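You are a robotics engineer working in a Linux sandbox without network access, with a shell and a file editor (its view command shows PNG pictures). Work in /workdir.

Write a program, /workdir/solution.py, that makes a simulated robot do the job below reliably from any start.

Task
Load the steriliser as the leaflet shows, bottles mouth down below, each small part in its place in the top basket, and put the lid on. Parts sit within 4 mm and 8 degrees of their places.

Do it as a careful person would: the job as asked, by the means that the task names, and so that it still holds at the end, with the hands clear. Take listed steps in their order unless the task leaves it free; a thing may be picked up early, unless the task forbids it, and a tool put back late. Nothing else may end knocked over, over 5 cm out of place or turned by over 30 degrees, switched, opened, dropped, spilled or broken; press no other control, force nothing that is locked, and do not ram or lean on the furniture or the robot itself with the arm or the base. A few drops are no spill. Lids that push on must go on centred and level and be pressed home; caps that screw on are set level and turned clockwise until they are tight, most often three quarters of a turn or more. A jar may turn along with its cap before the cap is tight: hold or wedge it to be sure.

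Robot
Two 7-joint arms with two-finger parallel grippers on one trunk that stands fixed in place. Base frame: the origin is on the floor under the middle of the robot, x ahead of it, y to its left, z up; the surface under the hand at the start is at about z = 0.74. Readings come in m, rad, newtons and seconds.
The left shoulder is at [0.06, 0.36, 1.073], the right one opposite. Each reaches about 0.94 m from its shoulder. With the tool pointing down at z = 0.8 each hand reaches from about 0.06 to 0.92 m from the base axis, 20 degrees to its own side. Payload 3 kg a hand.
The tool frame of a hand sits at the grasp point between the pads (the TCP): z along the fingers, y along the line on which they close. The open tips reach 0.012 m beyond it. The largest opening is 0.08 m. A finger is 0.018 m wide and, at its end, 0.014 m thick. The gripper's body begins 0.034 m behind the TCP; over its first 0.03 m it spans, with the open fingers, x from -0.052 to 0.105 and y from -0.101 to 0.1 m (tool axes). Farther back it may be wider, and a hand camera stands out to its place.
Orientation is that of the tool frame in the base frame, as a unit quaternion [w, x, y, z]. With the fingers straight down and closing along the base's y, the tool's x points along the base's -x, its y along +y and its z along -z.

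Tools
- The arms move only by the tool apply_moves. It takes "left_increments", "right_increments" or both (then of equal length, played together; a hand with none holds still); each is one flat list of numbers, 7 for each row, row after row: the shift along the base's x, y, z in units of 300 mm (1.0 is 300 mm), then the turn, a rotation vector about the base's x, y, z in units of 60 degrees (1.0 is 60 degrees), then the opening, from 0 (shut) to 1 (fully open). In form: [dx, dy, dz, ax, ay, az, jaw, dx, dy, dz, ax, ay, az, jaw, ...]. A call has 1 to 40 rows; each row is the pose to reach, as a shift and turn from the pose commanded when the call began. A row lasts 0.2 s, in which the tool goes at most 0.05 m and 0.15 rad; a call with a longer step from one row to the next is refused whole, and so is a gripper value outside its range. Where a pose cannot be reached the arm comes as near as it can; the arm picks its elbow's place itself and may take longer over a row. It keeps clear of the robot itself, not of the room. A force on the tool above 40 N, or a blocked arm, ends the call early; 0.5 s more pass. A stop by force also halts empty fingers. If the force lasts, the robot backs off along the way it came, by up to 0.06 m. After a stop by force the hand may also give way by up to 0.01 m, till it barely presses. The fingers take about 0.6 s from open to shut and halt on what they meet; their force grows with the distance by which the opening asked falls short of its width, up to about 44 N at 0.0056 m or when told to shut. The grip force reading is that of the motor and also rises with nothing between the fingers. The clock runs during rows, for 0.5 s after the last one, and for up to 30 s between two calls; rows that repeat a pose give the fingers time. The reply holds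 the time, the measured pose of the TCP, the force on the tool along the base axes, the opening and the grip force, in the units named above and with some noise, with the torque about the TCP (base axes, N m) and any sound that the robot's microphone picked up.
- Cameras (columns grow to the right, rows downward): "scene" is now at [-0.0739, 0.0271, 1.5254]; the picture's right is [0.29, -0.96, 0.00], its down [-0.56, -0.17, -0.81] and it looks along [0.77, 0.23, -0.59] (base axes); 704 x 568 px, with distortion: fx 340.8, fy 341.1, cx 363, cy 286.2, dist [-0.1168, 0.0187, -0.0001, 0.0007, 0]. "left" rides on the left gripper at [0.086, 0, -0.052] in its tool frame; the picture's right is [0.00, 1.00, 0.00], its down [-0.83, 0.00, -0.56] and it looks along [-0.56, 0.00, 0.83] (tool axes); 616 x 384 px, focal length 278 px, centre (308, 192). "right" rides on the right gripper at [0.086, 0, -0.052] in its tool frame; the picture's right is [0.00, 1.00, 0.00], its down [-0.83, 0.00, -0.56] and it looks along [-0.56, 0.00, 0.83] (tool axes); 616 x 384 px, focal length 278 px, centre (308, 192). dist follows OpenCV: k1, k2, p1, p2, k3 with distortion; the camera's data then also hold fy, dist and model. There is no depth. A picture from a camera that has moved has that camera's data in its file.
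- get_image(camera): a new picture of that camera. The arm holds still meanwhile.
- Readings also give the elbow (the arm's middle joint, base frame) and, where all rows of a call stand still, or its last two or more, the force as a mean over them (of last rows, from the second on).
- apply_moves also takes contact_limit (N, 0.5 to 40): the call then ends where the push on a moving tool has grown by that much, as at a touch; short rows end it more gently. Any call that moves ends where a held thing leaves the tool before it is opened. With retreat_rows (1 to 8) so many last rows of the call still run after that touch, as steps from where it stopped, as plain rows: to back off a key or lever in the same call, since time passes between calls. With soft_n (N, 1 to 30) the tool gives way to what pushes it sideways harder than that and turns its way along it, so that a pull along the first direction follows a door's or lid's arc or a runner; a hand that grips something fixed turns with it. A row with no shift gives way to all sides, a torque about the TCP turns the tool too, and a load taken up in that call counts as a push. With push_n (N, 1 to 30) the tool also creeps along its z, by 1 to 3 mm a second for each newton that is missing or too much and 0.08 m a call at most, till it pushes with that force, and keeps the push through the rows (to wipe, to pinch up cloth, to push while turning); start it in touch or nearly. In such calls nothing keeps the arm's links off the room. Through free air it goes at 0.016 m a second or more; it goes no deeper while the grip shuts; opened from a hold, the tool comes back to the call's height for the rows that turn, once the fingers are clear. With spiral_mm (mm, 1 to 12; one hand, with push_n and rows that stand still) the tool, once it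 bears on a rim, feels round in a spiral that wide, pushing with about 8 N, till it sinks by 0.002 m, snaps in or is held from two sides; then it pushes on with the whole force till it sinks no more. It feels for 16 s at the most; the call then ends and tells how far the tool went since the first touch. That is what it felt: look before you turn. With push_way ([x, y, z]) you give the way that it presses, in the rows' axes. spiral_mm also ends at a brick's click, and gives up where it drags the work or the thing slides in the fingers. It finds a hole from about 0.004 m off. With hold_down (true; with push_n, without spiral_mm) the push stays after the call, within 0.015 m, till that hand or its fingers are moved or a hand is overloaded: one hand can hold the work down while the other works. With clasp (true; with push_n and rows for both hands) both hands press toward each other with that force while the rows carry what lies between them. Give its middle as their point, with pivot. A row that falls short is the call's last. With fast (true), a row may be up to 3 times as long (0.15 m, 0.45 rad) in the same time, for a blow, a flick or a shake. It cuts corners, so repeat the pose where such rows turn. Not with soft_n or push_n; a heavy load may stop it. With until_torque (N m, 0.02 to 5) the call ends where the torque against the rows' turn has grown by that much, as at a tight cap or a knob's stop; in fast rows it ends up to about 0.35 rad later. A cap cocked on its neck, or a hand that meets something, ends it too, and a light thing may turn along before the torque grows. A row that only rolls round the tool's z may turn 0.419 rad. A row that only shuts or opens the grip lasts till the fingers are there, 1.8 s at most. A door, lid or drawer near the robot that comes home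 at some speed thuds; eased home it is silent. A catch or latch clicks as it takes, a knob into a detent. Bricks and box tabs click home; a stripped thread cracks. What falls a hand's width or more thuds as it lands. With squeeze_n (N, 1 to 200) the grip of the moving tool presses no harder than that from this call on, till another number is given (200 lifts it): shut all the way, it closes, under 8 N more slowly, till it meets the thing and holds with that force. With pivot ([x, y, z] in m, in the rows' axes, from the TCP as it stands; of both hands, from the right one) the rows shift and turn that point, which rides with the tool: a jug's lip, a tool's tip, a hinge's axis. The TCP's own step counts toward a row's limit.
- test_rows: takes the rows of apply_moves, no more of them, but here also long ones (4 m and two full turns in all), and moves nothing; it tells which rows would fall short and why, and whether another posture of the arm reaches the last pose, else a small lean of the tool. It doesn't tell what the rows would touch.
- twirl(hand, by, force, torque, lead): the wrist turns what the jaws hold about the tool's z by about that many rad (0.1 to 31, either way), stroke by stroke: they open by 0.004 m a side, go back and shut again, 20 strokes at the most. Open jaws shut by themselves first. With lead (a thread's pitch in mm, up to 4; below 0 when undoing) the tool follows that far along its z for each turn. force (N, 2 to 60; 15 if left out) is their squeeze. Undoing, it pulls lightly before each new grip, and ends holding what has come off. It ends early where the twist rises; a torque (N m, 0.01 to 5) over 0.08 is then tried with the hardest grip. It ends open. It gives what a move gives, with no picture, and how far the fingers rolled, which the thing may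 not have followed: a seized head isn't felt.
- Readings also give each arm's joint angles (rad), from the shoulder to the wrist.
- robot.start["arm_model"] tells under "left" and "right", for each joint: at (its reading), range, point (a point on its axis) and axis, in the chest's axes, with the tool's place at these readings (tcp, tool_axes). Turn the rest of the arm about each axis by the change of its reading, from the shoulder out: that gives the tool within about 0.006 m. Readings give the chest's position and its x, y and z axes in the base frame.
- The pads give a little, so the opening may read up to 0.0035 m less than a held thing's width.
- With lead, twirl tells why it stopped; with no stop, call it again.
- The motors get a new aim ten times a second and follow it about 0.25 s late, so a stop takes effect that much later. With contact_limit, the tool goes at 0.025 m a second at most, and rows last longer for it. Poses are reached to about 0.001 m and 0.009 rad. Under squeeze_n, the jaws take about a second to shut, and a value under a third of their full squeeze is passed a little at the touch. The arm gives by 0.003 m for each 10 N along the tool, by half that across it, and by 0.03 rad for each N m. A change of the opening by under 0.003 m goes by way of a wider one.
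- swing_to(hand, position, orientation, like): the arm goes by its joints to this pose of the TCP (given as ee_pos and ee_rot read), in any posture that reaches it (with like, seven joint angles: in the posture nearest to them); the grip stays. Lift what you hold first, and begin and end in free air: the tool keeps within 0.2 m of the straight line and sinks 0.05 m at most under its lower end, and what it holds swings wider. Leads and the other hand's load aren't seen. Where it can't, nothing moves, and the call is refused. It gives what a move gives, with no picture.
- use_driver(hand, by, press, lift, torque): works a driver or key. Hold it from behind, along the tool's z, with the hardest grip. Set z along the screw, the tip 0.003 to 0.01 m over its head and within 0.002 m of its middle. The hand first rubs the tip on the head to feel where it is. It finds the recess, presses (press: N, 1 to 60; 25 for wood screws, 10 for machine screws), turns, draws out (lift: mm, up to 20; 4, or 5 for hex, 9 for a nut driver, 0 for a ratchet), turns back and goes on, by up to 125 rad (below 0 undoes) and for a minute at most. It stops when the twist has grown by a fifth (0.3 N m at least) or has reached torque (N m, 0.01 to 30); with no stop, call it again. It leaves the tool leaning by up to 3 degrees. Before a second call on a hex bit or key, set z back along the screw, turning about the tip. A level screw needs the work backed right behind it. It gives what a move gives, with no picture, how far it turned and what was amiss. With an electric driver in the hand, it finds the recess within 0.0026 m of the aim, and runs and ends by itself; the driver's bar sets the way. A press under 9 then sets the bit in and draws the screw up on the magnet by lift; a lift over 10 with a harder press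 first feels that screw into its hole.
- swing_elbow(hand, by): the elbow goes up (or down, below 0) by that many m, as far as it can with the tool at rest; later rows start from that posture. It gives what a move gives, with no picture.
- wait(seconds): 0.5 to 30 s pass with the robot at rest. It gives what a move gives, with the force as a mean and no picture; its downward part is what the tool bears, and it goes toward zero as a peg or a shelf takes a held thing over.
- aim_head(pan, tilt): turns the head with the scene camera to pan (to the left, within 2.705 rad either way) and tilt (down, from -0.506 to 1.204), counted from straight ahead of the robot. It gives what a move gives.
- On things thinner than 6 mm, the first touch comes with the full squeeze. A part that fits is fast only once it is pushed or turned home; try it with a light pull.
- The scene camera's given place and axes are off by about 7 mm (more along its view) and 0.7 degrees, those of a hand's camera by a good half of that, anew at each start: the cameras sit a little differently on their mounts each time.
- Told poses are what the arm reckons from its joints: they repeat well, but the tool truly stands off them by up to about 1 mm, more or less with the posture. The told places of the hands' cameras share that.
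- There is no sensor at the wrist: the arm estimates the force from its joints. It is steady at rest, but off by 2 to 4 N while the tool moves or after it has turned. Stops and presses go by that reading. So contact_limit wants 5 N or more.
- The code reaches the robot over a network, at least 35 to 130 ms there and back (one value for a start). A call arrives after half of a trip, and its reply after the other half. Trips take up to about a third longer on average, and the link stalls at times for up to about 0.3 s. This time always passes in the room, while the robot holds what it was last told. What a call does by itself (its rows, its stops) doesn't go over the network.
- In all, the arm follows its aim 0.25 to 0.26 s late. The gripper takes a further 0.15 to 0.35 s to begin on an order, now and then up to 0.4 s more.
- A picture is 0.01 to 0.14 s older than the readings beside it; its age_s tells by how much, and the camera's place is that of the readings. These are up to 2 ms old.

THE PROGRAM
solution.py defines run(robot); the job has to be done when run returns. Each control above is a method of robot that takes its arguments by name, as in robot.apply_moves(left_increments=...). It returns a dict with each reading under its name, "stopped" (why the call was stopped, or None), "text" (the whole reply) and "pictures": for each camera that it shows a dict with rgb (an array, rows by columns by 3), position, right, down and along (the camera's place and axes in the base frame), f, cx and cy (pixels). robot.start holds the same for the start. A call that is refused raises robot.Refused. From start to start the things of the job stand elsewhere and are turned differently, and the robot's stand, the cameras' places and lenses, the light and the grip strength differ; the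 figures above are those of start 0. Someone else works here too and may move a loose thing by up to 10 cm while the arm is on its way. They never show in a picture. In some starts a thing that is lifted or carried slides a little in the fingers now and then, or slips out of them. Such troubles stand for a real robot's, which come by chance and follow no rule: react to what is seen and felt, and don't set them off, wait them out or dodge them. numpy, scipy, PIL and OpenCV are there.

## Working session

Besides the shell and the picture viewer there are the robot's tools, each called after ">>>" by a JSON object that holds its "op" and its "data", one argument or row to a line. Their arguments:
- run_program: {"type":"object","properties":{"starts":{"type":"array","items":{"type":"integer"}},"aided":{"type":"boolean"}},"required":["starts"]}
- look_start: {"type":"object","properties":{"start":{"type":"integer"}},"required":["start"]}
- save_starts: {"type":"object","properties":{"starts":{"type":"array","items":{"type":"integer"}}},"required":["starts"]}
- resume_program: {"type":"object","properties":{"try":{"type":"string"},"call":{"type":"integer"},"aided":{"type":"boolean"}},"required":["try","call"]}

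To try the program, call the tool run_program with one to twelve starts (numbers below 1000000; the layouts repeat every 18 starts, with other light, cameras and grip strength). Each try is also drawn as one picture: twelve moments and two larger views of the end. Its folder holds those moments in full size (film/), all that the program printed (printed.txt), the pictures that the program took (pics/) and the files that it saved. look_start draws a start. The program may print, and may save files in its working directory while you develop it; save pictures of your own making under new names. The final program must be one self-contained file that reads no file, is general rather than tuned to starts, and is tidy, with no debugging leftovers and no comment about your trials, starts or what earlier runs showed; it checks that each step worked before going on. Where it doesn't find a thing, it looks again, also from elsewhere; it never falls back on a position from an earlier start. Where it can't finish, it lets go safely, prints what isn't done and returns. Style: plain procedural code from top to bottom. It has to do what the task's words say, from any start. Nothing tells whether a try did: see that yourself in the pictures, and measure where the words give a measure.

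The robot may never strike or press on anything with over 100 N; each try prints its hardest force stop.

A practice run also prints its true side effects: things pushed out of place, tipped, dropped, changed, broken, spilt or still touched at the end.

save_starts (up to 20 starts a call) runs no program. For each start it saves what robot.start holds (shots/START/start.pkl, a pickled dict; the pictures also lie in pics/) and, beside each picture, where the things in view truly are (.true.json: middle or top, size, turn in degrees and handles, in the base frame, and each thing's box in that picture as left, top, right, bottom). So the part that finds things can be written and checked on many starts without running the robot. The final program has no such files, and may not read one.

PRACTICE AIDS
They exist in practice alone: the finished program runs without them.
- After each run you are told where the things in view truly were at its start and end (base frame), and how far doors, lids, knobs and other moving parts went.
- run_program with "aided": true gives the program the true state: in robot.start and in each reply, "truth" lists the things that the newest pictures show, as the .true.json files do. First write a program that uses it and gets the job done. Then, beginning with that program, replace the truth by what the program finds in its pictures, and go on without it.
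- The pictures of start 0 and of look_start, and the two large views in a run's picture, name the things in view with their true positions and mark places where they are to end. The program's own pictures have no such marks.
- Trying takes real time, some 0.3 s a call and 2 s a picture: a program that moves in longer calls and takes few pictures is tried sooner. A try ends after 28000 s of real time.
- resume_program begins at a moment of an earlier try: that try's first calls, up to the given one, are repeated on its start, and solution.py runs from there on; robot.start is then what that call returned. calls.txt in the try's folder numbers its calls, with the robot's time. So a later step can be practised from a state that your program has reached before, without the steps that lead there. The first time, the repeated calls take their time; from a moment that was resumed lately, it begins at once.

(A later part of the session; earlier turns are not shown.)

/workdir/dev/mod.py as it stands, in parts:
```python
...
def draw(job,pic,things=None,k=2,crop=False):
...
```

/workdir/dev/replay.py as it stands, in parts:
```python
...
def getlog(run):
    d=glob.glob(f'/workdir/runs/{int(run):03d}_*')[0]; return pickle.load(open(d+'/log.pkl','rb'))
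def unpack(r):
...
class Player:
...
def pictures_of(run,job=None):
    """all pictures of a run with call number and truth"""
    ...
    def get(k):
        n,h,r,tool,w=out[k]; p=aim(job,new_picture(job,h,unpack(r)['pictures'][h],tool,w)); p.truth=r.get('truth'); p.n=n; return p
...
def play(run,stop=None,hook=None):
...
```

View /workdir/runs/007_start0/film.png

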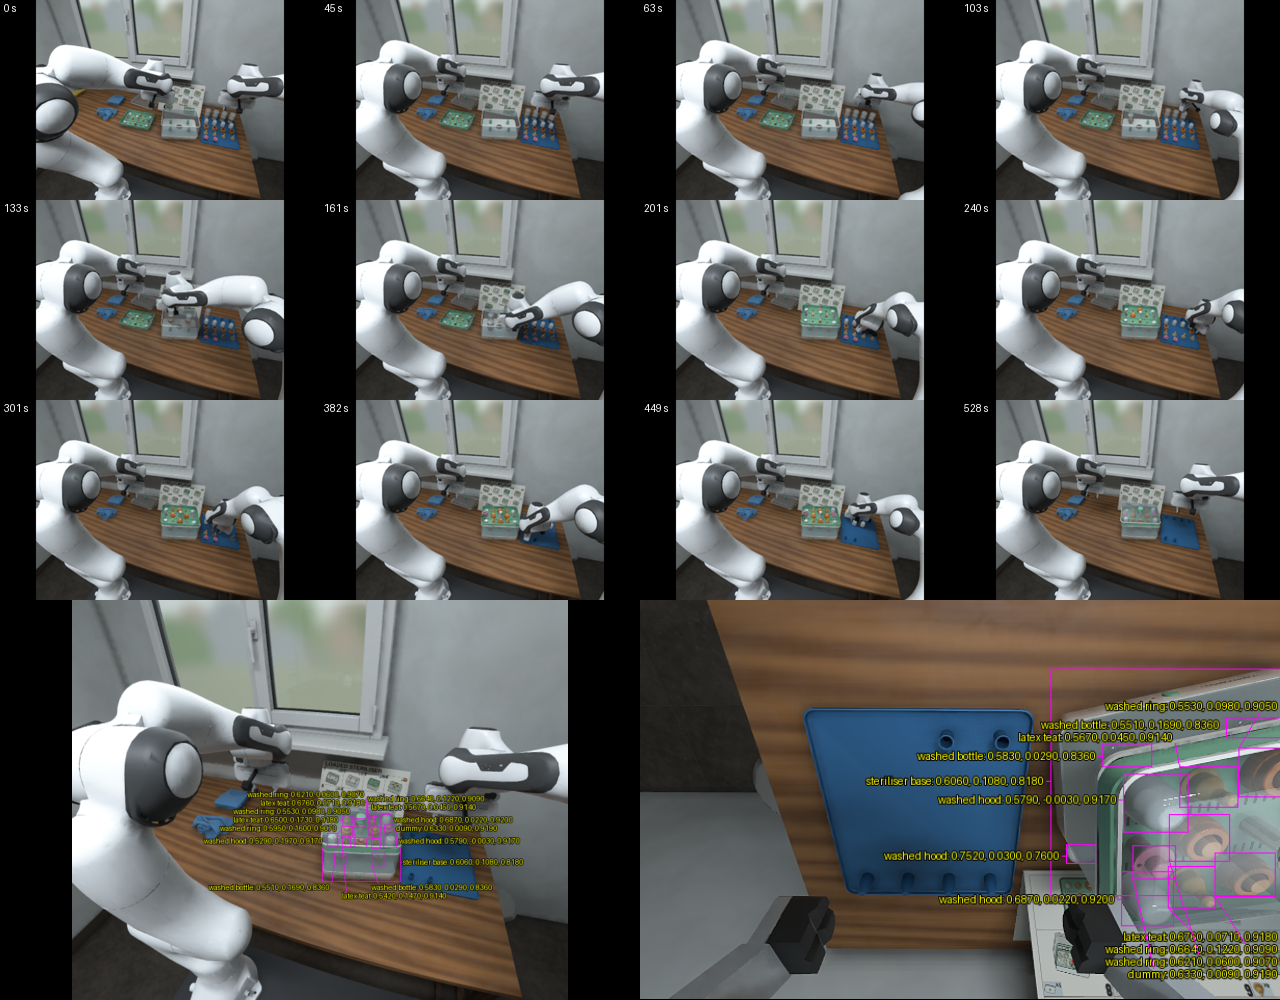

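```bash
cd /workdir && for s in 7; do echo == $s; grep -v '^ *$' runs/007_start$s/printed.txt | cut -c1-200 | sed -n '26,200p' | grep -v 'width'; done
```

```text
== 7
[ 0.83  1.93 -4.94  0.13  0.41 -0.22] [612.9  61.6 740. ] -105.58
bottle [ 832. -281.  744.] [-72.   40.   45.5] cost 8 tip 78 yaw 140>150 tilt 5
   track bottle 0.41 179 [-0.4  0.5  0.2] lean 0.2 turn 0.0
   in hand 0.36 150 [ 0.2  0.3 -0.2] [-0.2 -0.1 -0. ]
   track base 0.86 514 [-0.4  0.   0. ] lean 0.0 turn 0.2
   down False [-0.1 -0.5  1.2]
   track bottle 0.27 177 [-0.1  0.3  0.6] lean 0.3 turn -0.0
   off [-0.5 -0.6  0. ] True
bottle [ 833. -352.  744.] [-72.  -40.   45.5] cost 3 tip 78 yaw 140>140 tilt 0
   track bottle 0.47 179 [-0.4  0.2  0.1] lean 0.2 turn 0.0
   in hand 0.48 154 [ 0.2  0.1 -0.1] [-0.2 -0.  -0. ]
   track base 0.91 258 [-0.1 -0.   0. ] lean 0.0 turn -0.1
   down False [-0.1 -0.1  0.6]
   track bottle 0.35 177 [-1.2  0.8  1.3] lean 1.8 turn -0.0
   off [-1.4  0.9  1.3] True
bottle [ 834. -424.  744.] [72.  40.  45.5] cost 5 tip 78 yaw 140>140 tilt 5
   track bottle 0.46 179 [0.  0.2 0.2] lean 0.2 turn 0.0
   in hand 0.35 150 [-0.4  0.7  0.2] [-0.1 -0.2 -0. ]
   track base 0.83 435 [-0.2 -0.1  0. ] lean 0.0 turn 0.0
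   down False [ 0.3 -0.8  0.4]
   track bottle 0.08 158 [-1.2  2.1 -3.2] lean 1.7 turn 0.0
   off [ 0.2 -0.8  0. ] True
bottle [ 830. -208.  744.] [ 72.  -40.   45.5] cost 7 tip 78 yaw 180>180 tilt 5
   track bottle 0.49 178 [-0.1 -0.2 -0.2] lean 0.1 turn 0.0
   in hand 0.49 150 [-0.5 -0.1 -0. ] [ 0.2 -0.1  0. ]
   track base 0.91 188 [-0.3 -0.3  0. ] lean 0.0 turn -0.1
   down False [-0.5  0.6  9.3]
   track bottle 0.21 168 [-1.   6.3  8.2] lean 4.8 turn -0.0
   off [-0.7  0.1  0. ] True
basket [620. 391. 740.] [  0.   0. 149.] cost 0 tip 34 yaw 0>-17 tilt 0
   track basket 0.65 867 [-0.2  0.   0.2] lean 0.4 turn 0.2
   in hand 0.63 622 [ 0.2 -0.3 -0.6] [ 0.5 -0.4 -0. ]
   track base 0.13 208 [3.1 7.8 0. ] lean 0.0 turn -1.8
   down False [ 0.6 -0.5  2.4]
   track basket 0.67 889 [-0.1 -0.4  2. ] lean 0.8 turn 0.1
   off [ 0.6 -1.   2. ] True
ring [ 705. -354.  744.] [-52.    0.    3.6] cost 1 tip 4 yaw 50>50 tilt 0
   track ring 0.63 106 [-0.3 -0.   0.5] lean 0.1 turn 0.0
   in hand 0.44 48 [-0.2  0.3 -0.8] [ 0.1 -1.2  0. ]
   track basket 0.50 543 [1.7 0.6 0. ] lean 0.8 turn -0.1
   down False [0.7 0.5 2.9]
   track ring 0.44 74 [ 3.   5.9 -2.2] lean 6.7 turn 0.2
   off [ 3.8  6.4 -2.2] False
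ring [ 704. -282.  744.] [ 0.  56.   3.6] cost 9 tip 4 yaw 10>10 tilt -5
   track ring 0.69 102 [-0.3  0.2  0.6] lean 0.1 turn 0.0
   in hand 0.76 50 [ 0.4  1.1 -0.1] [-0.2 -0.9  0. ]
   track basket 0.56 588 [1.7 2.8 0. ] lean 0.8 turn 0.6
   down False [ 0.8  0.1 11.5]
   track ring 0.70 108 [-4.8 -5.8  2. ] lean 1.0 turn -0.0
   off [-4.  -5.7  2. ] False
ring [ 706. -426.  744.] [  0.  -56.    3.6] cost 25 tip 4 yaw -50>-30 tilt 0
   track ring 0.88 107 [-0.2  0.1  0.6] lean 0.0 turn -0.0
   in hand 0.64 47 [-0.2  0.7 -0.4] [-0.1 -1.2 -0. ]
   track basket 0.57 650 [ 0.1 -3.8  0. ] lean 0.8 turn 0.1
   down False [-0.3  0.1  2. ]
   track ring 0.77 105 [ 0.7 -0.8  0.8] lean 1.4 turn -0.0
   off [ 0.4 -0.7  0.8] True
ring [ 703. -210.  744.] [52.   0.   3.6] cost 14 tip 4 yaw 50>50 tilt 0
   track ring 0.73 106 [-0.5 -0.1  0.5] lean 0.1 turn 0.0
   in hand 0.46 47 [ 0.6  0.4 -0.4] [ 0.2 -1.3  0. ]
   track basket 0.56 717 [-2.5  2.7  0. ] lean 0.8 turn -0.3
   down False [ 0.6 -0.1  8.9]
   track ring 0.51 94 [1.9 0.9 0.9] lean 8.5 turn 0.2
   off [1.7 1.2 0.9] False
teat [ 639. -283.  744.] [-52.   56.    3.6] cost 13 tip 4.5 yaw 30>30 tilt 0
   track teat 0.89 91 [0.1 0.1 0.2] lean 0.0 turn 0.0
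   in hand 0.89 51 [ 1.1 -0.1 -1.2] [ 2.7  2.4 -0. ]
   track basket 0.60 462 [2.5 0.8 0. ] lean 0.8 turn 0.5
   down False [-0.3  0.  11. ]
   track teat 0.89 91 [-0.5 -2.6  1. ] lean 1.6 turn -0.0
   off [-0.8 -2.7  1. ] True
teat [ 642. -427.  744.] [-52.  -56.    3.6] cost 14 tip 4.5 yaw 120>120 tilt 0
   track teat 0.85 90 [-0.6  0.3 -0.3] lean 0.1 turn 0.0
   in hand 0.84 64 [ 1.5  0.3 -0.4] [-0.8  1.5  0. ]
   track basket 0.63 430 [-2.3  0.5  0. ] lean 0.8 turn -0.0
   down False [ 0.  -0.7  5.7]
   track teat 0.89 91 [-0.5 -0.7  0.3] lean 0.7 turn -0.0
   off [-0.5 -1.4  0.3] True
teat [ 639. -211.  744.] [52.  56.   3.6] cost 10 tip 4.5 yaw 120>120 tilt 0
   track teat 0.87 91 [-0.3  0.2 -0.1] lean 0.0 turn 0.0
   in hand 0.91 53 [ 0.9 -0.1 -0.8] [-0.6  2.9 -0. ]
   track basket 0.54 560 [-3.6 -0.3  0. ] lean 0.8 turn -0.3
   down False [0.3 0.4 9.6]
   track teat 0.86 92 [ 0.5 -1.  -1.4] lean 0.6 turn 0.0
   off [ 0.8 -0.5 -1.4] True
teat [ 641. -355.  744.] [ 52.  -56.    3.6] cost 14 tip 4.5 yaw 40>40 tilt 0
   track teat 0.91 91 [0.1 0.1 0. ] lean 0.1 turn 0.0
   in hand 0.89 52 [ 0.7  0.1 -0.1] [1.5 2.2 0. ]
   track basket 0.62 538 [ 4.4 -1.7  0. ] lean 0.8 turn 0.4
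   down False [-0.3  0.2  5.6]
   track teat 0.86 90 [-1.4 -0.1  0.8] lean 0.6 turn 0.0
   off [-1.8  0.1  0.8] True
soother [ 576. -284.  745.] [-104.     0.     1.4] cost 7 tip 31 yaw 40>24 tilt -5
   track soother 0.89 72 [-0.5 -0.4  0.9] lean 0.0 turn -0.0
   in hand 0.84 57 [-2.   0.   1.6] [ 0.1 -1.3 -0. ]
   track basket 0.63 401 [1.9 0.1 0. ] lean 0.8 turn -1.0
   down False [-0.4 -0.1  5.6]
   track soother 0.89 66 [0.7 0.  3.7] lean 1.6 turn -0.0
   off [0.5 0.  3.7] False
soother [ 575. -212.  745.] [104.    0.    1.4] cost 2 tip 31 yaw 60>43 tilt 0
   track soother 0.88 65 [-0.6 -0.3  0.8] lean 0.0 turn 0.0
   in hand 0.75 53 [-2.9 -0.7  0.9] [ 1.1 -2.4  0. ]
   track basket 0.49 653 [-1.   5.5  0. ] lean 0.8 turn 0.4
   down False [ 0.7 -0.2 26.4]
   track soother 0.93 50 [-1.2 -3.6  1.6] lean 1.2 turn 0.0
   off [-0.5 -4.   1.6] False
hood [ 767. -209.  744.] [-104.    56.     3.6] cost 46 tip 19 yaw 180>210 tilt 25
   track hood 0.91 90 [-0.7 -0.1  0.1] lean 0.1 turn -0.0
   in hand 0.89 70 [-0.1  0.5  1. ] [0.1 1.8 0. ]
   track basket 0.56 260 [-1.9 -7.6  0. ] lean 0.8 turn -0.3
   down True [-0.2  0.6  2.9]
   track hood 0.91 90 [0.1 0.5 3.2] lean 0.9 turn 0.0
   off [-0.1  0.9  3.2] False
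hood [ 768. -281.  744.] [-104.   -56.     3.6] cost 34 tip 26 yaw 170>190 tilt 0
   track hood 0.92 94 [-0.7  0.1  0.2] lean 0.1 turn -0.0
   in hand 0.81 72 [ 0.3  0.1 -0.4] [0.  2.9 0. ]
   track basket 0.57 416 [-1.6 -1.9  0. ] lean 0.8 turn 0.6
   down True [0.3 0.3 4. ]
   track hood 0.91 94 [2.1 1.1 1.9] lean 3.7 turn -0.1
   off [1.5 1.8 1.9] True
hood [ 770. -425.  744.] [104.   56.    3.6] cost 39 tip 23 yaw 110>110 tilt 10
   track hood 0.91 90 [-0.4  0.3  0.7] lean 0.1 turn -0.0
   in hand 0.85 70 [ 0.6 -0.3 -0.1] [0.2 3.1 0. ]
   track basket 0.52 401 [-1.2  8.2  0. ] lean 0.8 turn 0.1
   down False [-0.5 -0.5  3.6]
   track hood 0.91 90 [ 0.6 -3.5  0.7] lean 1.1 turn -0.0
   off [-0.  -4.   0.7] False
hood [ 769. -353.  744.] [104.  -56.    3.6] cost 38 tip 23 yaw 40>40 tilt 10
   track hood 0.91 90 [-0.2  0.6  0.7] lean 0.1 turn 0.0
   in hand 0.86 75 [0.6 0.1 0.8] [ 0.   3.1 -0. ]
   track basket 0.55 279 [ 6.6 -2.9  0. ] lean 0.8 turn -0.1
   down True [-0.1  0.2  2.4]
   track hood 0.91 90 [-2.5 -2.2  0.6] lean 1.4 turn 0.0
   off [-2.8 -2.   0.6] False
lid [890. 469. 740.] [ 0.  0. 24.] cost 42 tip 42 yaw 0>-7 tilt -30
   track lid 0.56 355 [ 0.6  1.5 -1. ] lean 0.2 turn 0.2
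   in hand 0.53 343 [-0.6  0.2 -0.4] [-0.2 -0.1  0.4]
   track basket 0.33 484 [-3.3 -2.6  0. ] lean 0.8 turn -0.4
   down False [-0.  -0.   0.7]
   track lid 0.67 324 [-0.7  0.3  0.5] lean 0.2 turn 0.5
   off [-0.7  0.1  0.5] True
calls 232 time [522.6] cpu 50
```

```bash
cd /workdir && python - <<'E'
import re
s=open('dev/replay.py').read()
s=s.replace("""    d=glob.glob(f'/workdir/runs/{int(run):03d}_*')[0]; return""","""    run,_,st=str(run).partition('.'); d=glob.glob(f'/workdir/runs/{int(run):03d}_start{st or "*"}')[0]; return""")
open('dev/replay.py','w').write(s)
E
cat > dev/t4.py <<'E'
from replay import *
st,log=getlog(sys.argv[1])
last={}
for n,(name,kw,r) in enumerate(log):
    if name=='get_image' and r.get('truth'):
        if n<3: print(r['truth'][0])
        for t in r['truth']:
            if any(k in t['name'] for k in sys.argv[2].split(',')):
                p=np.array(t.get('middle') or t.get('top'))*1000
                key=t['name']
                seen=last.setdefault(key,[])
                if not any(np.linalg.norm(p-q)<1.1 for q in seen):
                    seen.append(p); print(n+1,key,p.round(1),{k:v for k,v in t.items() if k not in('name','middle','box','top')})
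E
python dev/t4.py 7.7 bottle,base,basket | cut -c1-200
```

```text
{'name': 'steriliser base', 'centre': [0.612, 0.062, 0.818], 'size': [0.28, 0.19, 0.156], 'yaw': -106.0, 'tilt': 0, 'foot_top_z': [0.74, 0.896]}Traceback (most recent call last):
  File "/workdir/dev/t4.py", line 9, in <module>
    p=np.array(t.get('middle') or t.get('top'))*1000
      ~~~~~~~~~~~~~~~~~~~~~~~~~~~~~~~~~~~~~~~~~^~~~~
TypeError: unsupported operand type(s) for *: 'NoneType' and 'int'
```

```bash
cd /workdir && sed -i "s/t.get('middle') or t.get('top')/t['centre']/; s/('name','middle','box','top')/('name','centre','box','size')/" dev/t4.py && python dev/t4.py 7.7 bottle,base,basket | cut -c1-200; echo;  python dev/t4.py 7.5 basket | cut -c1-200; echo; python dev/t4.py 7.0 basket,hood,base | cut -c1-200
```

```text
{'name': 'steriliser base', 'centre': [0.612, 0.062, 0.818], 'size': [0.28, 0.19, 0.156], 'yaw': -106.0, 'tilt': 0, 'foot_top_z': [0.74, 0.896]}
2 steriliser base [612.  62. 818.] {'yaw': -106.0, 'tilt': 0, 'foot_top_z': [0.74, 0.896]}
2 washed bottle [ 830. -208.  794.] {'yaw': -89.0, 'tilt': 0, 'foot_top_z': [0.744, 0.844]}
2 washed bottle [ 831. -280.  794.] {'yaw': -89.0, 'tilt': 0, 'foot_top_z': [0.744, 0.844]}
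2 washed bottle [ 832. -352.  794.] {'yaw': -89.0, 'tilt': 0, 'foot_top_z': [0.744, 0.844]}
2 washed bottle [ 833. -424.  794.] {'yaw': -89.0, 'tilt': 0, 'foot_top_z': [0.744, 0.844]}
28 washed bottle [670. 120. 957.] {'yaw': -79.0, 'tilt': 1, 'foot_top_z': [0.907, 1.008]}
32 washed bottle [670. 120. 836.] {'yaw': -79.0, 'tilt': 0, 'foot_top_z': [0.786, 0.886]}
38 washed bottle [593. 141. 958.] {'yaw': -89.0, 'tilt': 0, 'foot_top_z': [0.908, 1.008]}
42 washed bottle [593. 142. 836.] {'yaw': -89.0, 'tilt': 0, 'foot_top_z': [0.786, 0.886]}
48 washed bottle [632. -18. 958.] {'yaw': -89.0, 'tilt': 0, 'foot_top_z': [0.908, 1.008]}
52 washed bottle [630. -22. 886.] {'yaw': -89.0, 'tilt': 2, 'foot_top_z': [0.835, 0.937]}
54 washed bottle [568. -43. 810.] {'yaw': -107.0, 'tilt': 90, 'foot_top_z': [0.783, 0.837]}
58 washed bottle [554.   3. 958.] {'yaw': -89.0, 'tilt': 0, 'foot_top_z': [0.908, 1.008]}
62 washed bottle [557.   9. 838.] {'yaw': -85.0, 'tilt': 9, 'foot_top_z': [0.783, 0.893]}
76 washed bottle [558.   8. 838.] {'yaw': -85.0, 'tilt': 9, 'foot_top_z': [0.783, 0.892]}

{'name': 'steriliser base', 'centre': [0.661, 0.076, 0.818], 'size': [0.28, 0.19, 0.156], 'yaw': -99.0, 'tilt': 0, 'foot_top_z': [0.74, 0.896]}

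{'name': 'steriliser base', 'centre': [0.606, 0.108, 0.818], 'size': [0.28, 0.19, 0.156], 'yaw': -77.0, 'tilt': 0, 'foot_top_z': [0.74, 0.896]}
2 steriliser base [606. 108. 818.] {'yaw': -77.0, 'tilt': 0, 'foot_top_z': [0.74, 0.896]}
2 washed hood [ 764. -112.  765.] {'yaw': -90.0, 'tilt': 0, 'foot_top_z': [0.744, 0.787]}
2 washed hood [ 764. -184.  765.] {'yaw': -90.0, 'tilt': 0, 'foot_top_z': [0.744, 0.787]}
2 washed hood [ 764. -256.  765.] {'yaw': -90.0, 'tilt': 0, 'foot_top_z': [0.744, 0.787]}
2 washed hood [ 764. -328.  765.] {'yaw': -90.0, 'tilt': 0, 'foot_top_z': [0.744, 0.787]}
182 washed hood [789.  70. 760.] {'yaw': -139.0, 'tilt': 91, 'foot_top_z': [0.73, 0.79]}
185 washed hood [752.  30. 760.] {'yaw': 87.0, 'tilt': 106, 'foot_top_z': [0.729, 0.79]}
193 washed hood [689.  24. 976.] {'yaw': -91.0, 'tilt': 0, 'foot_top_z': [0.954, 0.998]}
197 washed hood [687.  22. 920.] {'yaw': -93.0, 'tilt': 2, 'foot_top_z': [0.898, 0.943]}
203 washed hood [524. 204. 977.] {'yaw': -70.0, 'tilt': 0, 'foot_top_z': [0.956, 0.999]}
207 washed hood [529. 197. 917.] {'yaw': -71.0, 'tilt': 2, 'foot_top_z': [0.894, 0.939]}
213 washed hood [577.  -5. 977.] {'yaw': -90.0, 'tilt': 0, 'foot_top_z': [0.956, 0.999]}
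217 washed hood [579.  -3. 917.] {'yaw': -88.0, 'tilt': 2, 'foot_top_z': [0.894, 0.939]}
```

```bash
cd /workdir && cat > dev/t5.py <<'E'
from replay import *
st,log=getlog(sys.argv[1]); h=sys.argv[4] if len(sys.argv)>4 else 'right'
for n in range(int(sys.argv[2])-1,int(sys.argv[3])):
    name,kw,r=log[n]
    if h+'_ee_pos' in r:
        print(n+1,name,{k:(v if not k.endswith('increments') else (len(v)//7,round(v[-1]*80,1))) for k,v in kw.items()},r['time_s'],np.round(np.array(r[h+'_ee_pos'])*1000,1),'w',round(r[h+'_grip_width']*1000,1),'g',r[h+'_grip_force'],'F',r[h+'_wrist_force'],'T',r[h+'_wrist_torque'],r['stopped'])
    else: print(n+1,name,kw)
E
python dev/t5.py 7.7 38 55 | cut -c1-260
cat > dev/t6.py <<'E'
from replay import *
job,out,get=pictures_of(sys.argv[1])
ns=[int(a) for a in sys.argv[2].split(',')]
ims=[]
for k,o in enumerate(out):
    if o[0] in ns: ims.append(np.clip(get(k).smooth*1.2,0,255).astype(np.uint8)[::-1,::-1])
while len(ims)%2: ims.append(ims[0]*0)
cv2.imwrite('/tmp/a.png',np.vstack([np.hstack(ims[i:i+2]) for i in range(0,len(ims),2)])[...,::-1])
print([o[0] for o in out])
E
python dev/t6.py 7.7 48,52,54,58
```

```text
38 get_image {'camera': 'right'}
39 apply_moves {'right_increments': (6, 0.0), 'contact_limit': 6} 116.6 [592.9 141.9 875.4] w 46.6 g 24.9 F [0.7, 0.1, 2.4] T [-0.06, 0.32, 0.11] stopped in row 6 (right hand): the force on the tool changed by as much as was asked; the commanded pose now lies 
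40 apply_moves {'right_increments': (2, 58.0)} 117.8 [592.9 141.9 875.4] w 57.6 g 0.0 F [0.8, 0.0, 1.8] T [-0.05, 0.33, 0.09] None
41 apply_moves {'right_increments': (4, 58.0)} 119.2 [593.  142.3 925.7] w 57.6 g 0.1 F [0.2, -0.1, -0.5] T [-0.03, 0.26, -0.02] None
42 get_image {'camera': 'right'}
43 apply_moves {'right_increments': (20, 58.0)} 124.7 [ 833.4 -424.5  872.4] w 57.6 g 0.1 F [0.3, -0.1, -0.3] T [-0.13, 0.27, 0.11] None
44 get_image {'camera': 'right'}
45 apply_moves {'right_increments': (4, 58.0), 'contact_limit': 8} 127.5 [ 833.3 -423.8  834.4] w 57.6 g 0.0 F [0.0, 0.8, 0.3] T [-0.02, -0.04, 0.13] None
46 apply_moves {'right_increments': (2, 0.0), 'squeeze_n': 25} 129.1 [ 833.2 -423.9  834.4] w 46.9 g 25.0 F [0.0, 0.4, 0.8] T [0.02, -0.02, 0.1] None
47 apply_moves {'right_increments': (19, 0.0)} 133.6 [631.7 -17.6 998.3] w 46.6 g 24.8 F [0.5, -1.2, -0.6] T [0.15, -0.14, -0.11] None
48 get_image {'camera': 'right'}
49 apply_moves {'right_increments': (6, 0.0), 'contact_limit': 6} 140.1 [632.1 -18.7 876.3] w 46.6 g 25.0 F [-0.1, 3.1, 2.0] T [-0.45, 0.03, 0.18] stopped in row 6 (right hand): the force on the tool changed by as much as was asked; the commanded pose now lies
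50 apply_moves {'right_increments': (2, 58.0)} 142.0 [632.1 -18.6 876.2] w 57.6 g 0.1 F [0.1, 3.0, 1.0] T [-0.37, 0.05, 0.2] None
51 apply_moves {'right_increments': (4, 58.0)} 143.4 [631.7 -18.5 925.8] w 57.6 g 0.0 F [-2.0, 2.0, -1.6] T [-0.02, -0.26, -0.04] None
52 get_image {'camera': 'right'}
53 apply_moves {'right_increments': (11, 58.0)} 146.8 [ 830.  -208.1  872.1] w 57.6 g 0.1 F [-0.8, 0.3, 1.1] T [0.11, -0.01, 0.0] None
54 get_image {'camera': 'right'}
55 apply_moves {'right_increments': (4, 58.0), 'contact_limit': 8} 149.7 [ 829.4 -208.   834.1] w 57.6 g 0.1 F [1.0, 0.6, 0.4] T [-0.08, 0.07, 0.18] None
[2, 4, 6, 9, 11, 13, 16, 18, 20, 22, 24, 28, 32, 34, 38, 42, 44, 48, 52, 54, 58, 62, 66, 70, 72, 76, 79, 83, 87, 89, 93, 97, 99, 103, 107, 109, 113, 117, 119, 123, 127, 129, 133, 137, 139, 143, 147, 149, 153, 157, 159, 163, 167, 169, 173, 177, 179, 183, 187, 189, 193, 197, 199, 203, 207, 209, 213, 217, 220, 224, 226, 230]
```

View /tmp/a.png

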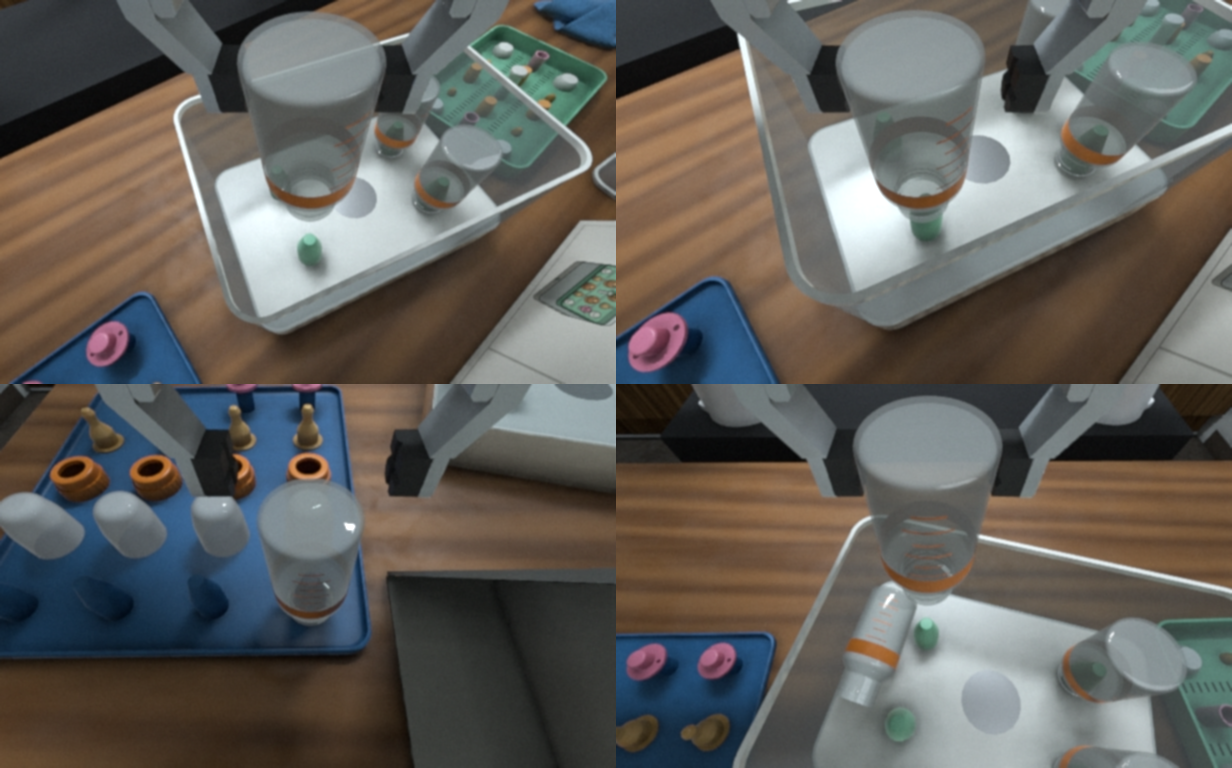

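```bash
cd /workdir && cat > dev/t7.py <<'E'
from replay import *
import io,contextlib
ns=[int(a) for a in sys.argv[2].split(',')]; kinds=sys.argv[3].split(','); ims=[]
def hook(job,p):
    if p.n in ns: ims.append(draw(job,p,[t for t in job.things if t.kind in kinds],k=1)[::-1,::-1])
with contextlib.redirect_stdout(io.StringIO()): job=play(sys.argv[1],max(ns)+8,hook)
while len(ims)%2: ims.append(ims[0]*0)
cv2.imwrite('/tmp/a.png',np.vstack([np.hstack(ims[i:i+2]) for i in range(0,len(ims),2)])[...,::-1])
E
python dev/t7.py 7.7 72,76,93,103,113,123 basket
```

```text
(no output)
```

View /tmp/a.png

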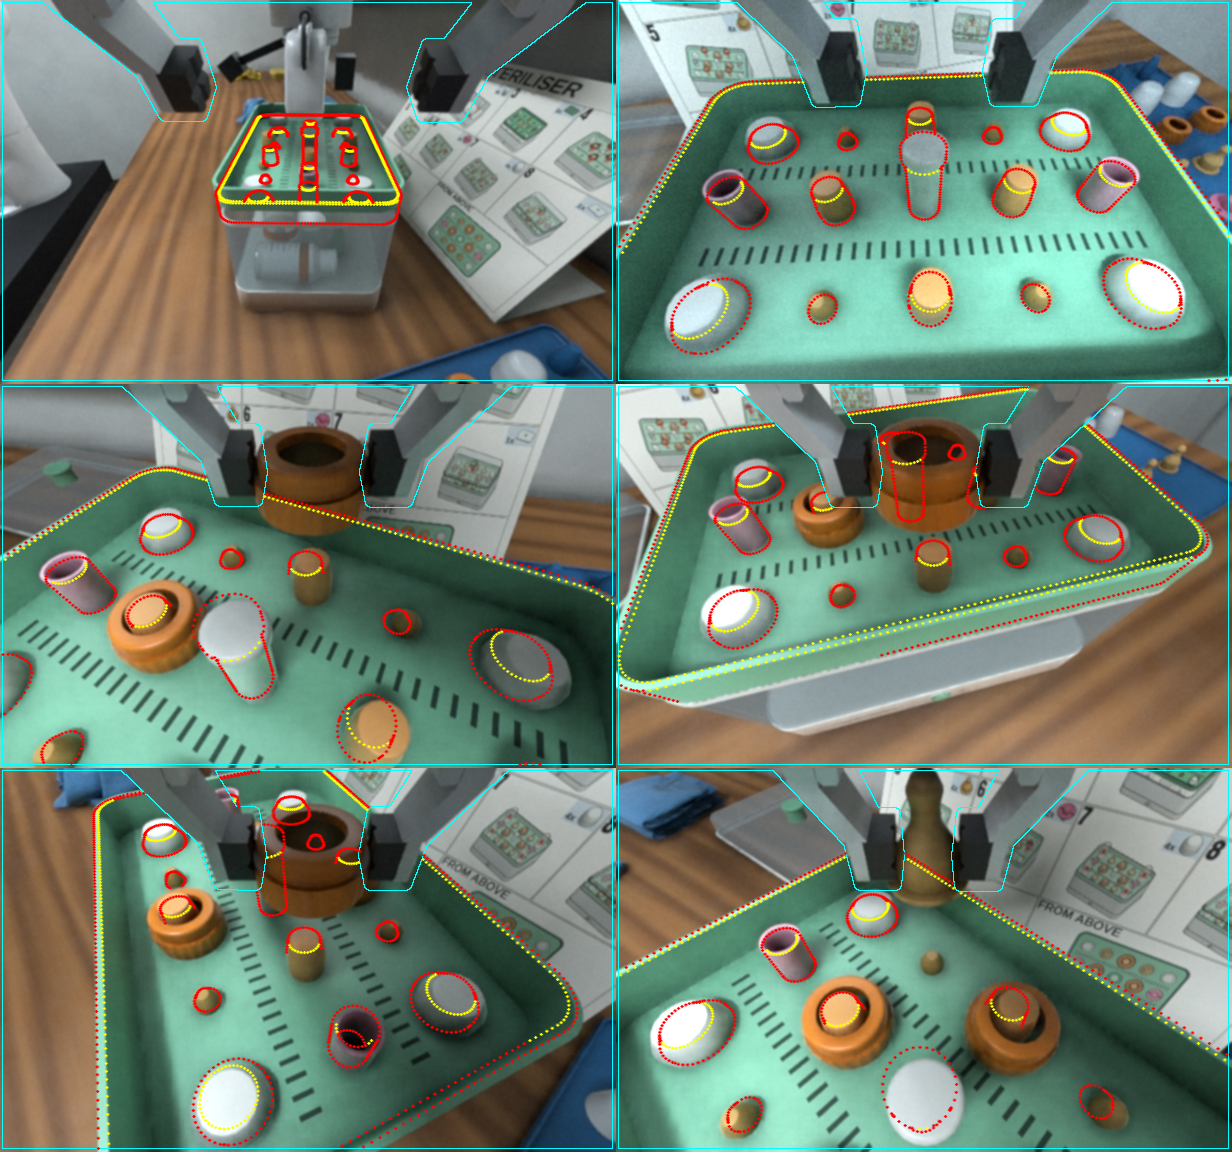

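```bash
cd /workdir && python dev/t5.py 7.0 178 186 | cut -c1-200; python - <<'E'
import sys; sys.path.insert(0,'/workdir/dev')
from replay import *
st,log=getlog('7.0')
r=np.array(log[180][1]['right_increments']).reshape(-1,7); p0=np.array(log[179][2]['right_ee_pos'])*1000
print((p0+r[:,:3]*300).round())
print(log[180][2]['text'][:700])
E
python dev/t6.py 7.5 66,67,70,72,69,71 | tail -1
```

```text
178 get_image {'camera': 'right'}
179 apply_moves {'right_increments': (4, 47.0), 'contact_limit': 8} 404.3 [ 762.4 -328.4  780.6] w 46.7 g 0.0 F [0.2, 0.3, 1.1] T [0.18, 0.18, -0.2] None
180 apply_moves {'right_increments': (2, 0.0), 'squeeze_n': 20} 405.9 [ 762.5 -328.4  781.4] w 37.8 g 19.5 F [0.5, 1.4, 2.9] T [-0.01, 0.02, -0.19] None
181 apply_moves {'right_increments': (21, 0.0)} 409.2 [693.1 -22.2 979.1] w 25.7 g 0.0 F [-0.1, 2.7, 0.1] T [-0.05, -0.06, -0.3] stopped in row 14 (right hand): the held thing left the tool; the comma
182 get_image {'camera': 'right'}
183 apply_moves {'right_increments': (5, 80.0)} 412.0 [ 694.9  -27.  1039.7] w 79.9 g 0.1 F [0.3, -0.5, -1.1] T [0.28, 0.18, -0.32] None
184 apply_moves {'right_increments': (13, 80.0)} 415.3 [ 568.8  -26.4 1006.4] w 79.9 g 0.0 F [0.3, 0.9, -2.1] T [0.17, 0.22, -0.19] None
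185 get_image {'camera': 'right'}
186 apply_moves {'right_increments': (15, 80.0)} 419.1 [ 661.8 -119.4  964.1] w 79.9 g 0.0 F [-0.3, 0.3, -0.7] T [0.02, 0.15, -0.13] None
[[ 762. -328.  800.]
 [ 762. -328.  800.]
 [ 762. -328.  808.]
 [ 758. -307.  832.]
 [ 754. -292.  844.]
 [ 746. -256.  863.]
 [ 738. -219.  882.]
 [ 730. -183.  902.]
 [ 722. -147.  921.]
 [ 714. -111.  940.]
 [ 706.  -74.  959.]
 [ 698.  -38.  978.]
 [ 690.   -2.  982.]
 [ 682.   35.  987.]
 [ 673.   71.  989.]
 [ 665.  107.  990.]
 [ 657.  144.  991.]
 [ 649.  180.  991.]
 [ 641.  216.  992.]
 [ 638.  231.  993.]
 [ 638.  231.  993.]]
time_s: 409.2
left_ee_pos: [0.5385, 0.4531, 1.0691]
left_ee_rot: [-0.046, 0.0, 0.999, 0.002]
left_wrist_force: [-0.4, 1.6, 0.7]
left_wrist_torque: [-0.18, -0.1, 0.02]
left_grip_width: 0.0475
left_grip_force: 0.0
left_joint angles: [-0.112, -0.126, -0.068, 2.199, -0.031, 1.159, -0.164]
left_elbow: [0.1009, 0.3699, 1.3971]
right_ee_pos: [0.6931, -0.0222, 0.9791]
right_ee_rot: [0.12, -0.42, 0.898, 0.053]
right_wrist_force: [-0.1, 2.7, 0.1]
right_wrist_torque: [-0.05, -0.06, -0.3]
right_grip_width: 0.0257
right_grip_force: 0.0
right_joint angles: [0.538, 0.489, -0.073, 1.7, 0.202, 0.717, -0.534]
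right_elbow: [0.2529, -0.252, 1.313]
right joints allow a turn about the tool's z of: [2.967, -3.665]
[2, 4, 6, 9, 11, 13, 16, 18, 20, 22, 24, 28, 32, 34, 38, 42, 44, 48, 52, 54, 58, 62, 66, 67, 70, 72]
```

View /workdir/runs/007_start5/film.png

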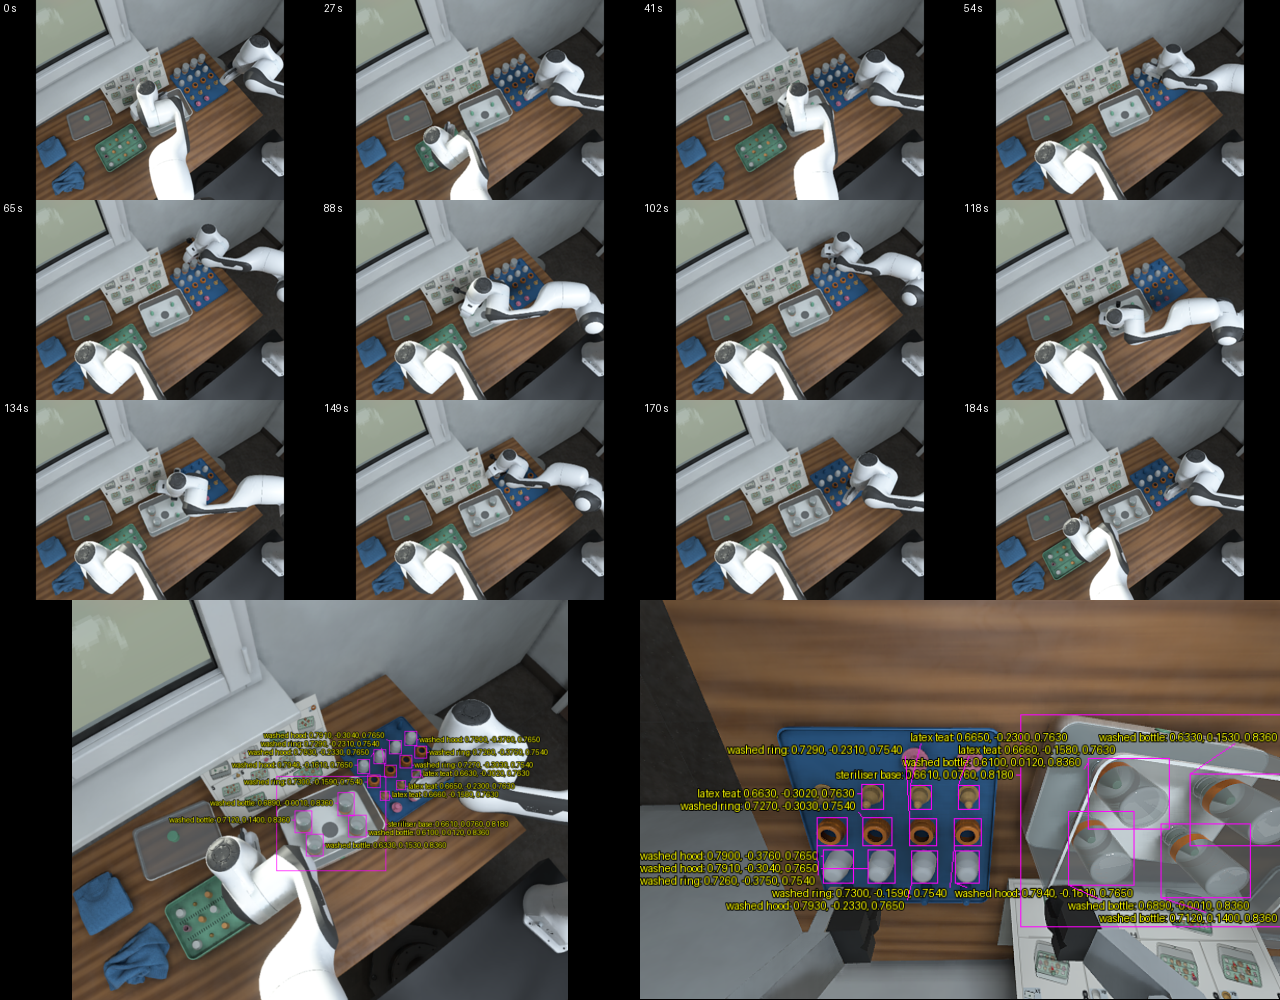

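```bash
cd /workdir && python dev/t4.py 7.2 bottle | cut -c1-120 | tail -9; cat > dev/t7.py <<'E'
from replay import *
import io,contextlib
ns=[int(a) for a in sys.argv[2].split(',')]; kinds=sys.argv[3].split(','); ims=[]
tr=built.agreement
def ag(job,thing,pics):
    r=tr(job,thing,pics); p=pics[0]
    if len(pics)==1 and getattr(p,'n',0) in ns and thing.kind in kinds:
        ims.append(draw(job,p,[thing],k=2,crop=True)[::-1,::-1])
    return r
built.agreement=ag
with contextlib.redirect_stdout(io.StringIO()): job=play(sys.argv[1],max(ns)+8)
H=max(i.shape[0] for i in ims)
cv2.imwrite('/tmp/a.png',np.hstack([np.pad(i,((0,H-i.shape[0]),(0,4),(0,0))) for i in ims])[...,::-1])
E
python dev/t7.py 7.2 32,42,44,48 bottle
```

```text
2 washed bottle [ 858. -373.  794.] {'yaw': -90.0, 'tilt': 0, 'foot_top_z': [0.744, 0.844]}
28 washed bottle [738. 180. 957.] {'yaw': -10.0, 'tilt': 0, 'foot_top_z': [0.907, 1.008]}
32 washed bottle [739. 181. 836.] {'yaw': -10.0, 'tilt': 0, 'foot_top_z': [0.786, 0.886]}
38 washed bottle [662. 203. 958.] {'yaw': -69.0, 'tilt': 1, 'foot_top_z': [0.907, 1.008]}
42 washed bottle [663. 203. 836.] {'yaw': -69.0, 'tilt': 0, 'foot_top_z': [0.786, 0.886]}
48 washed bottle [700.  40. 958.] {'yaw': -90.0, 'tilt': 0, 'foot_top_z': [0.908, 1.008]}
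52 washed bottle [698.  42. 836.] {'yaw': -89.0, 'tilt': 0, 'foot_top_z': [0.786, 0.886]}
58 washed bottle [620.  65. 958.] {'yaw': -100.0, 'tilt': 0, 'foot_top_z': [0.908, 1.008]}
62 washed bottle [621.  66. 836.] {'yaw': -100.0, 'tilt': 0, 'foot_top_z': [0.786, 0.886]}
```

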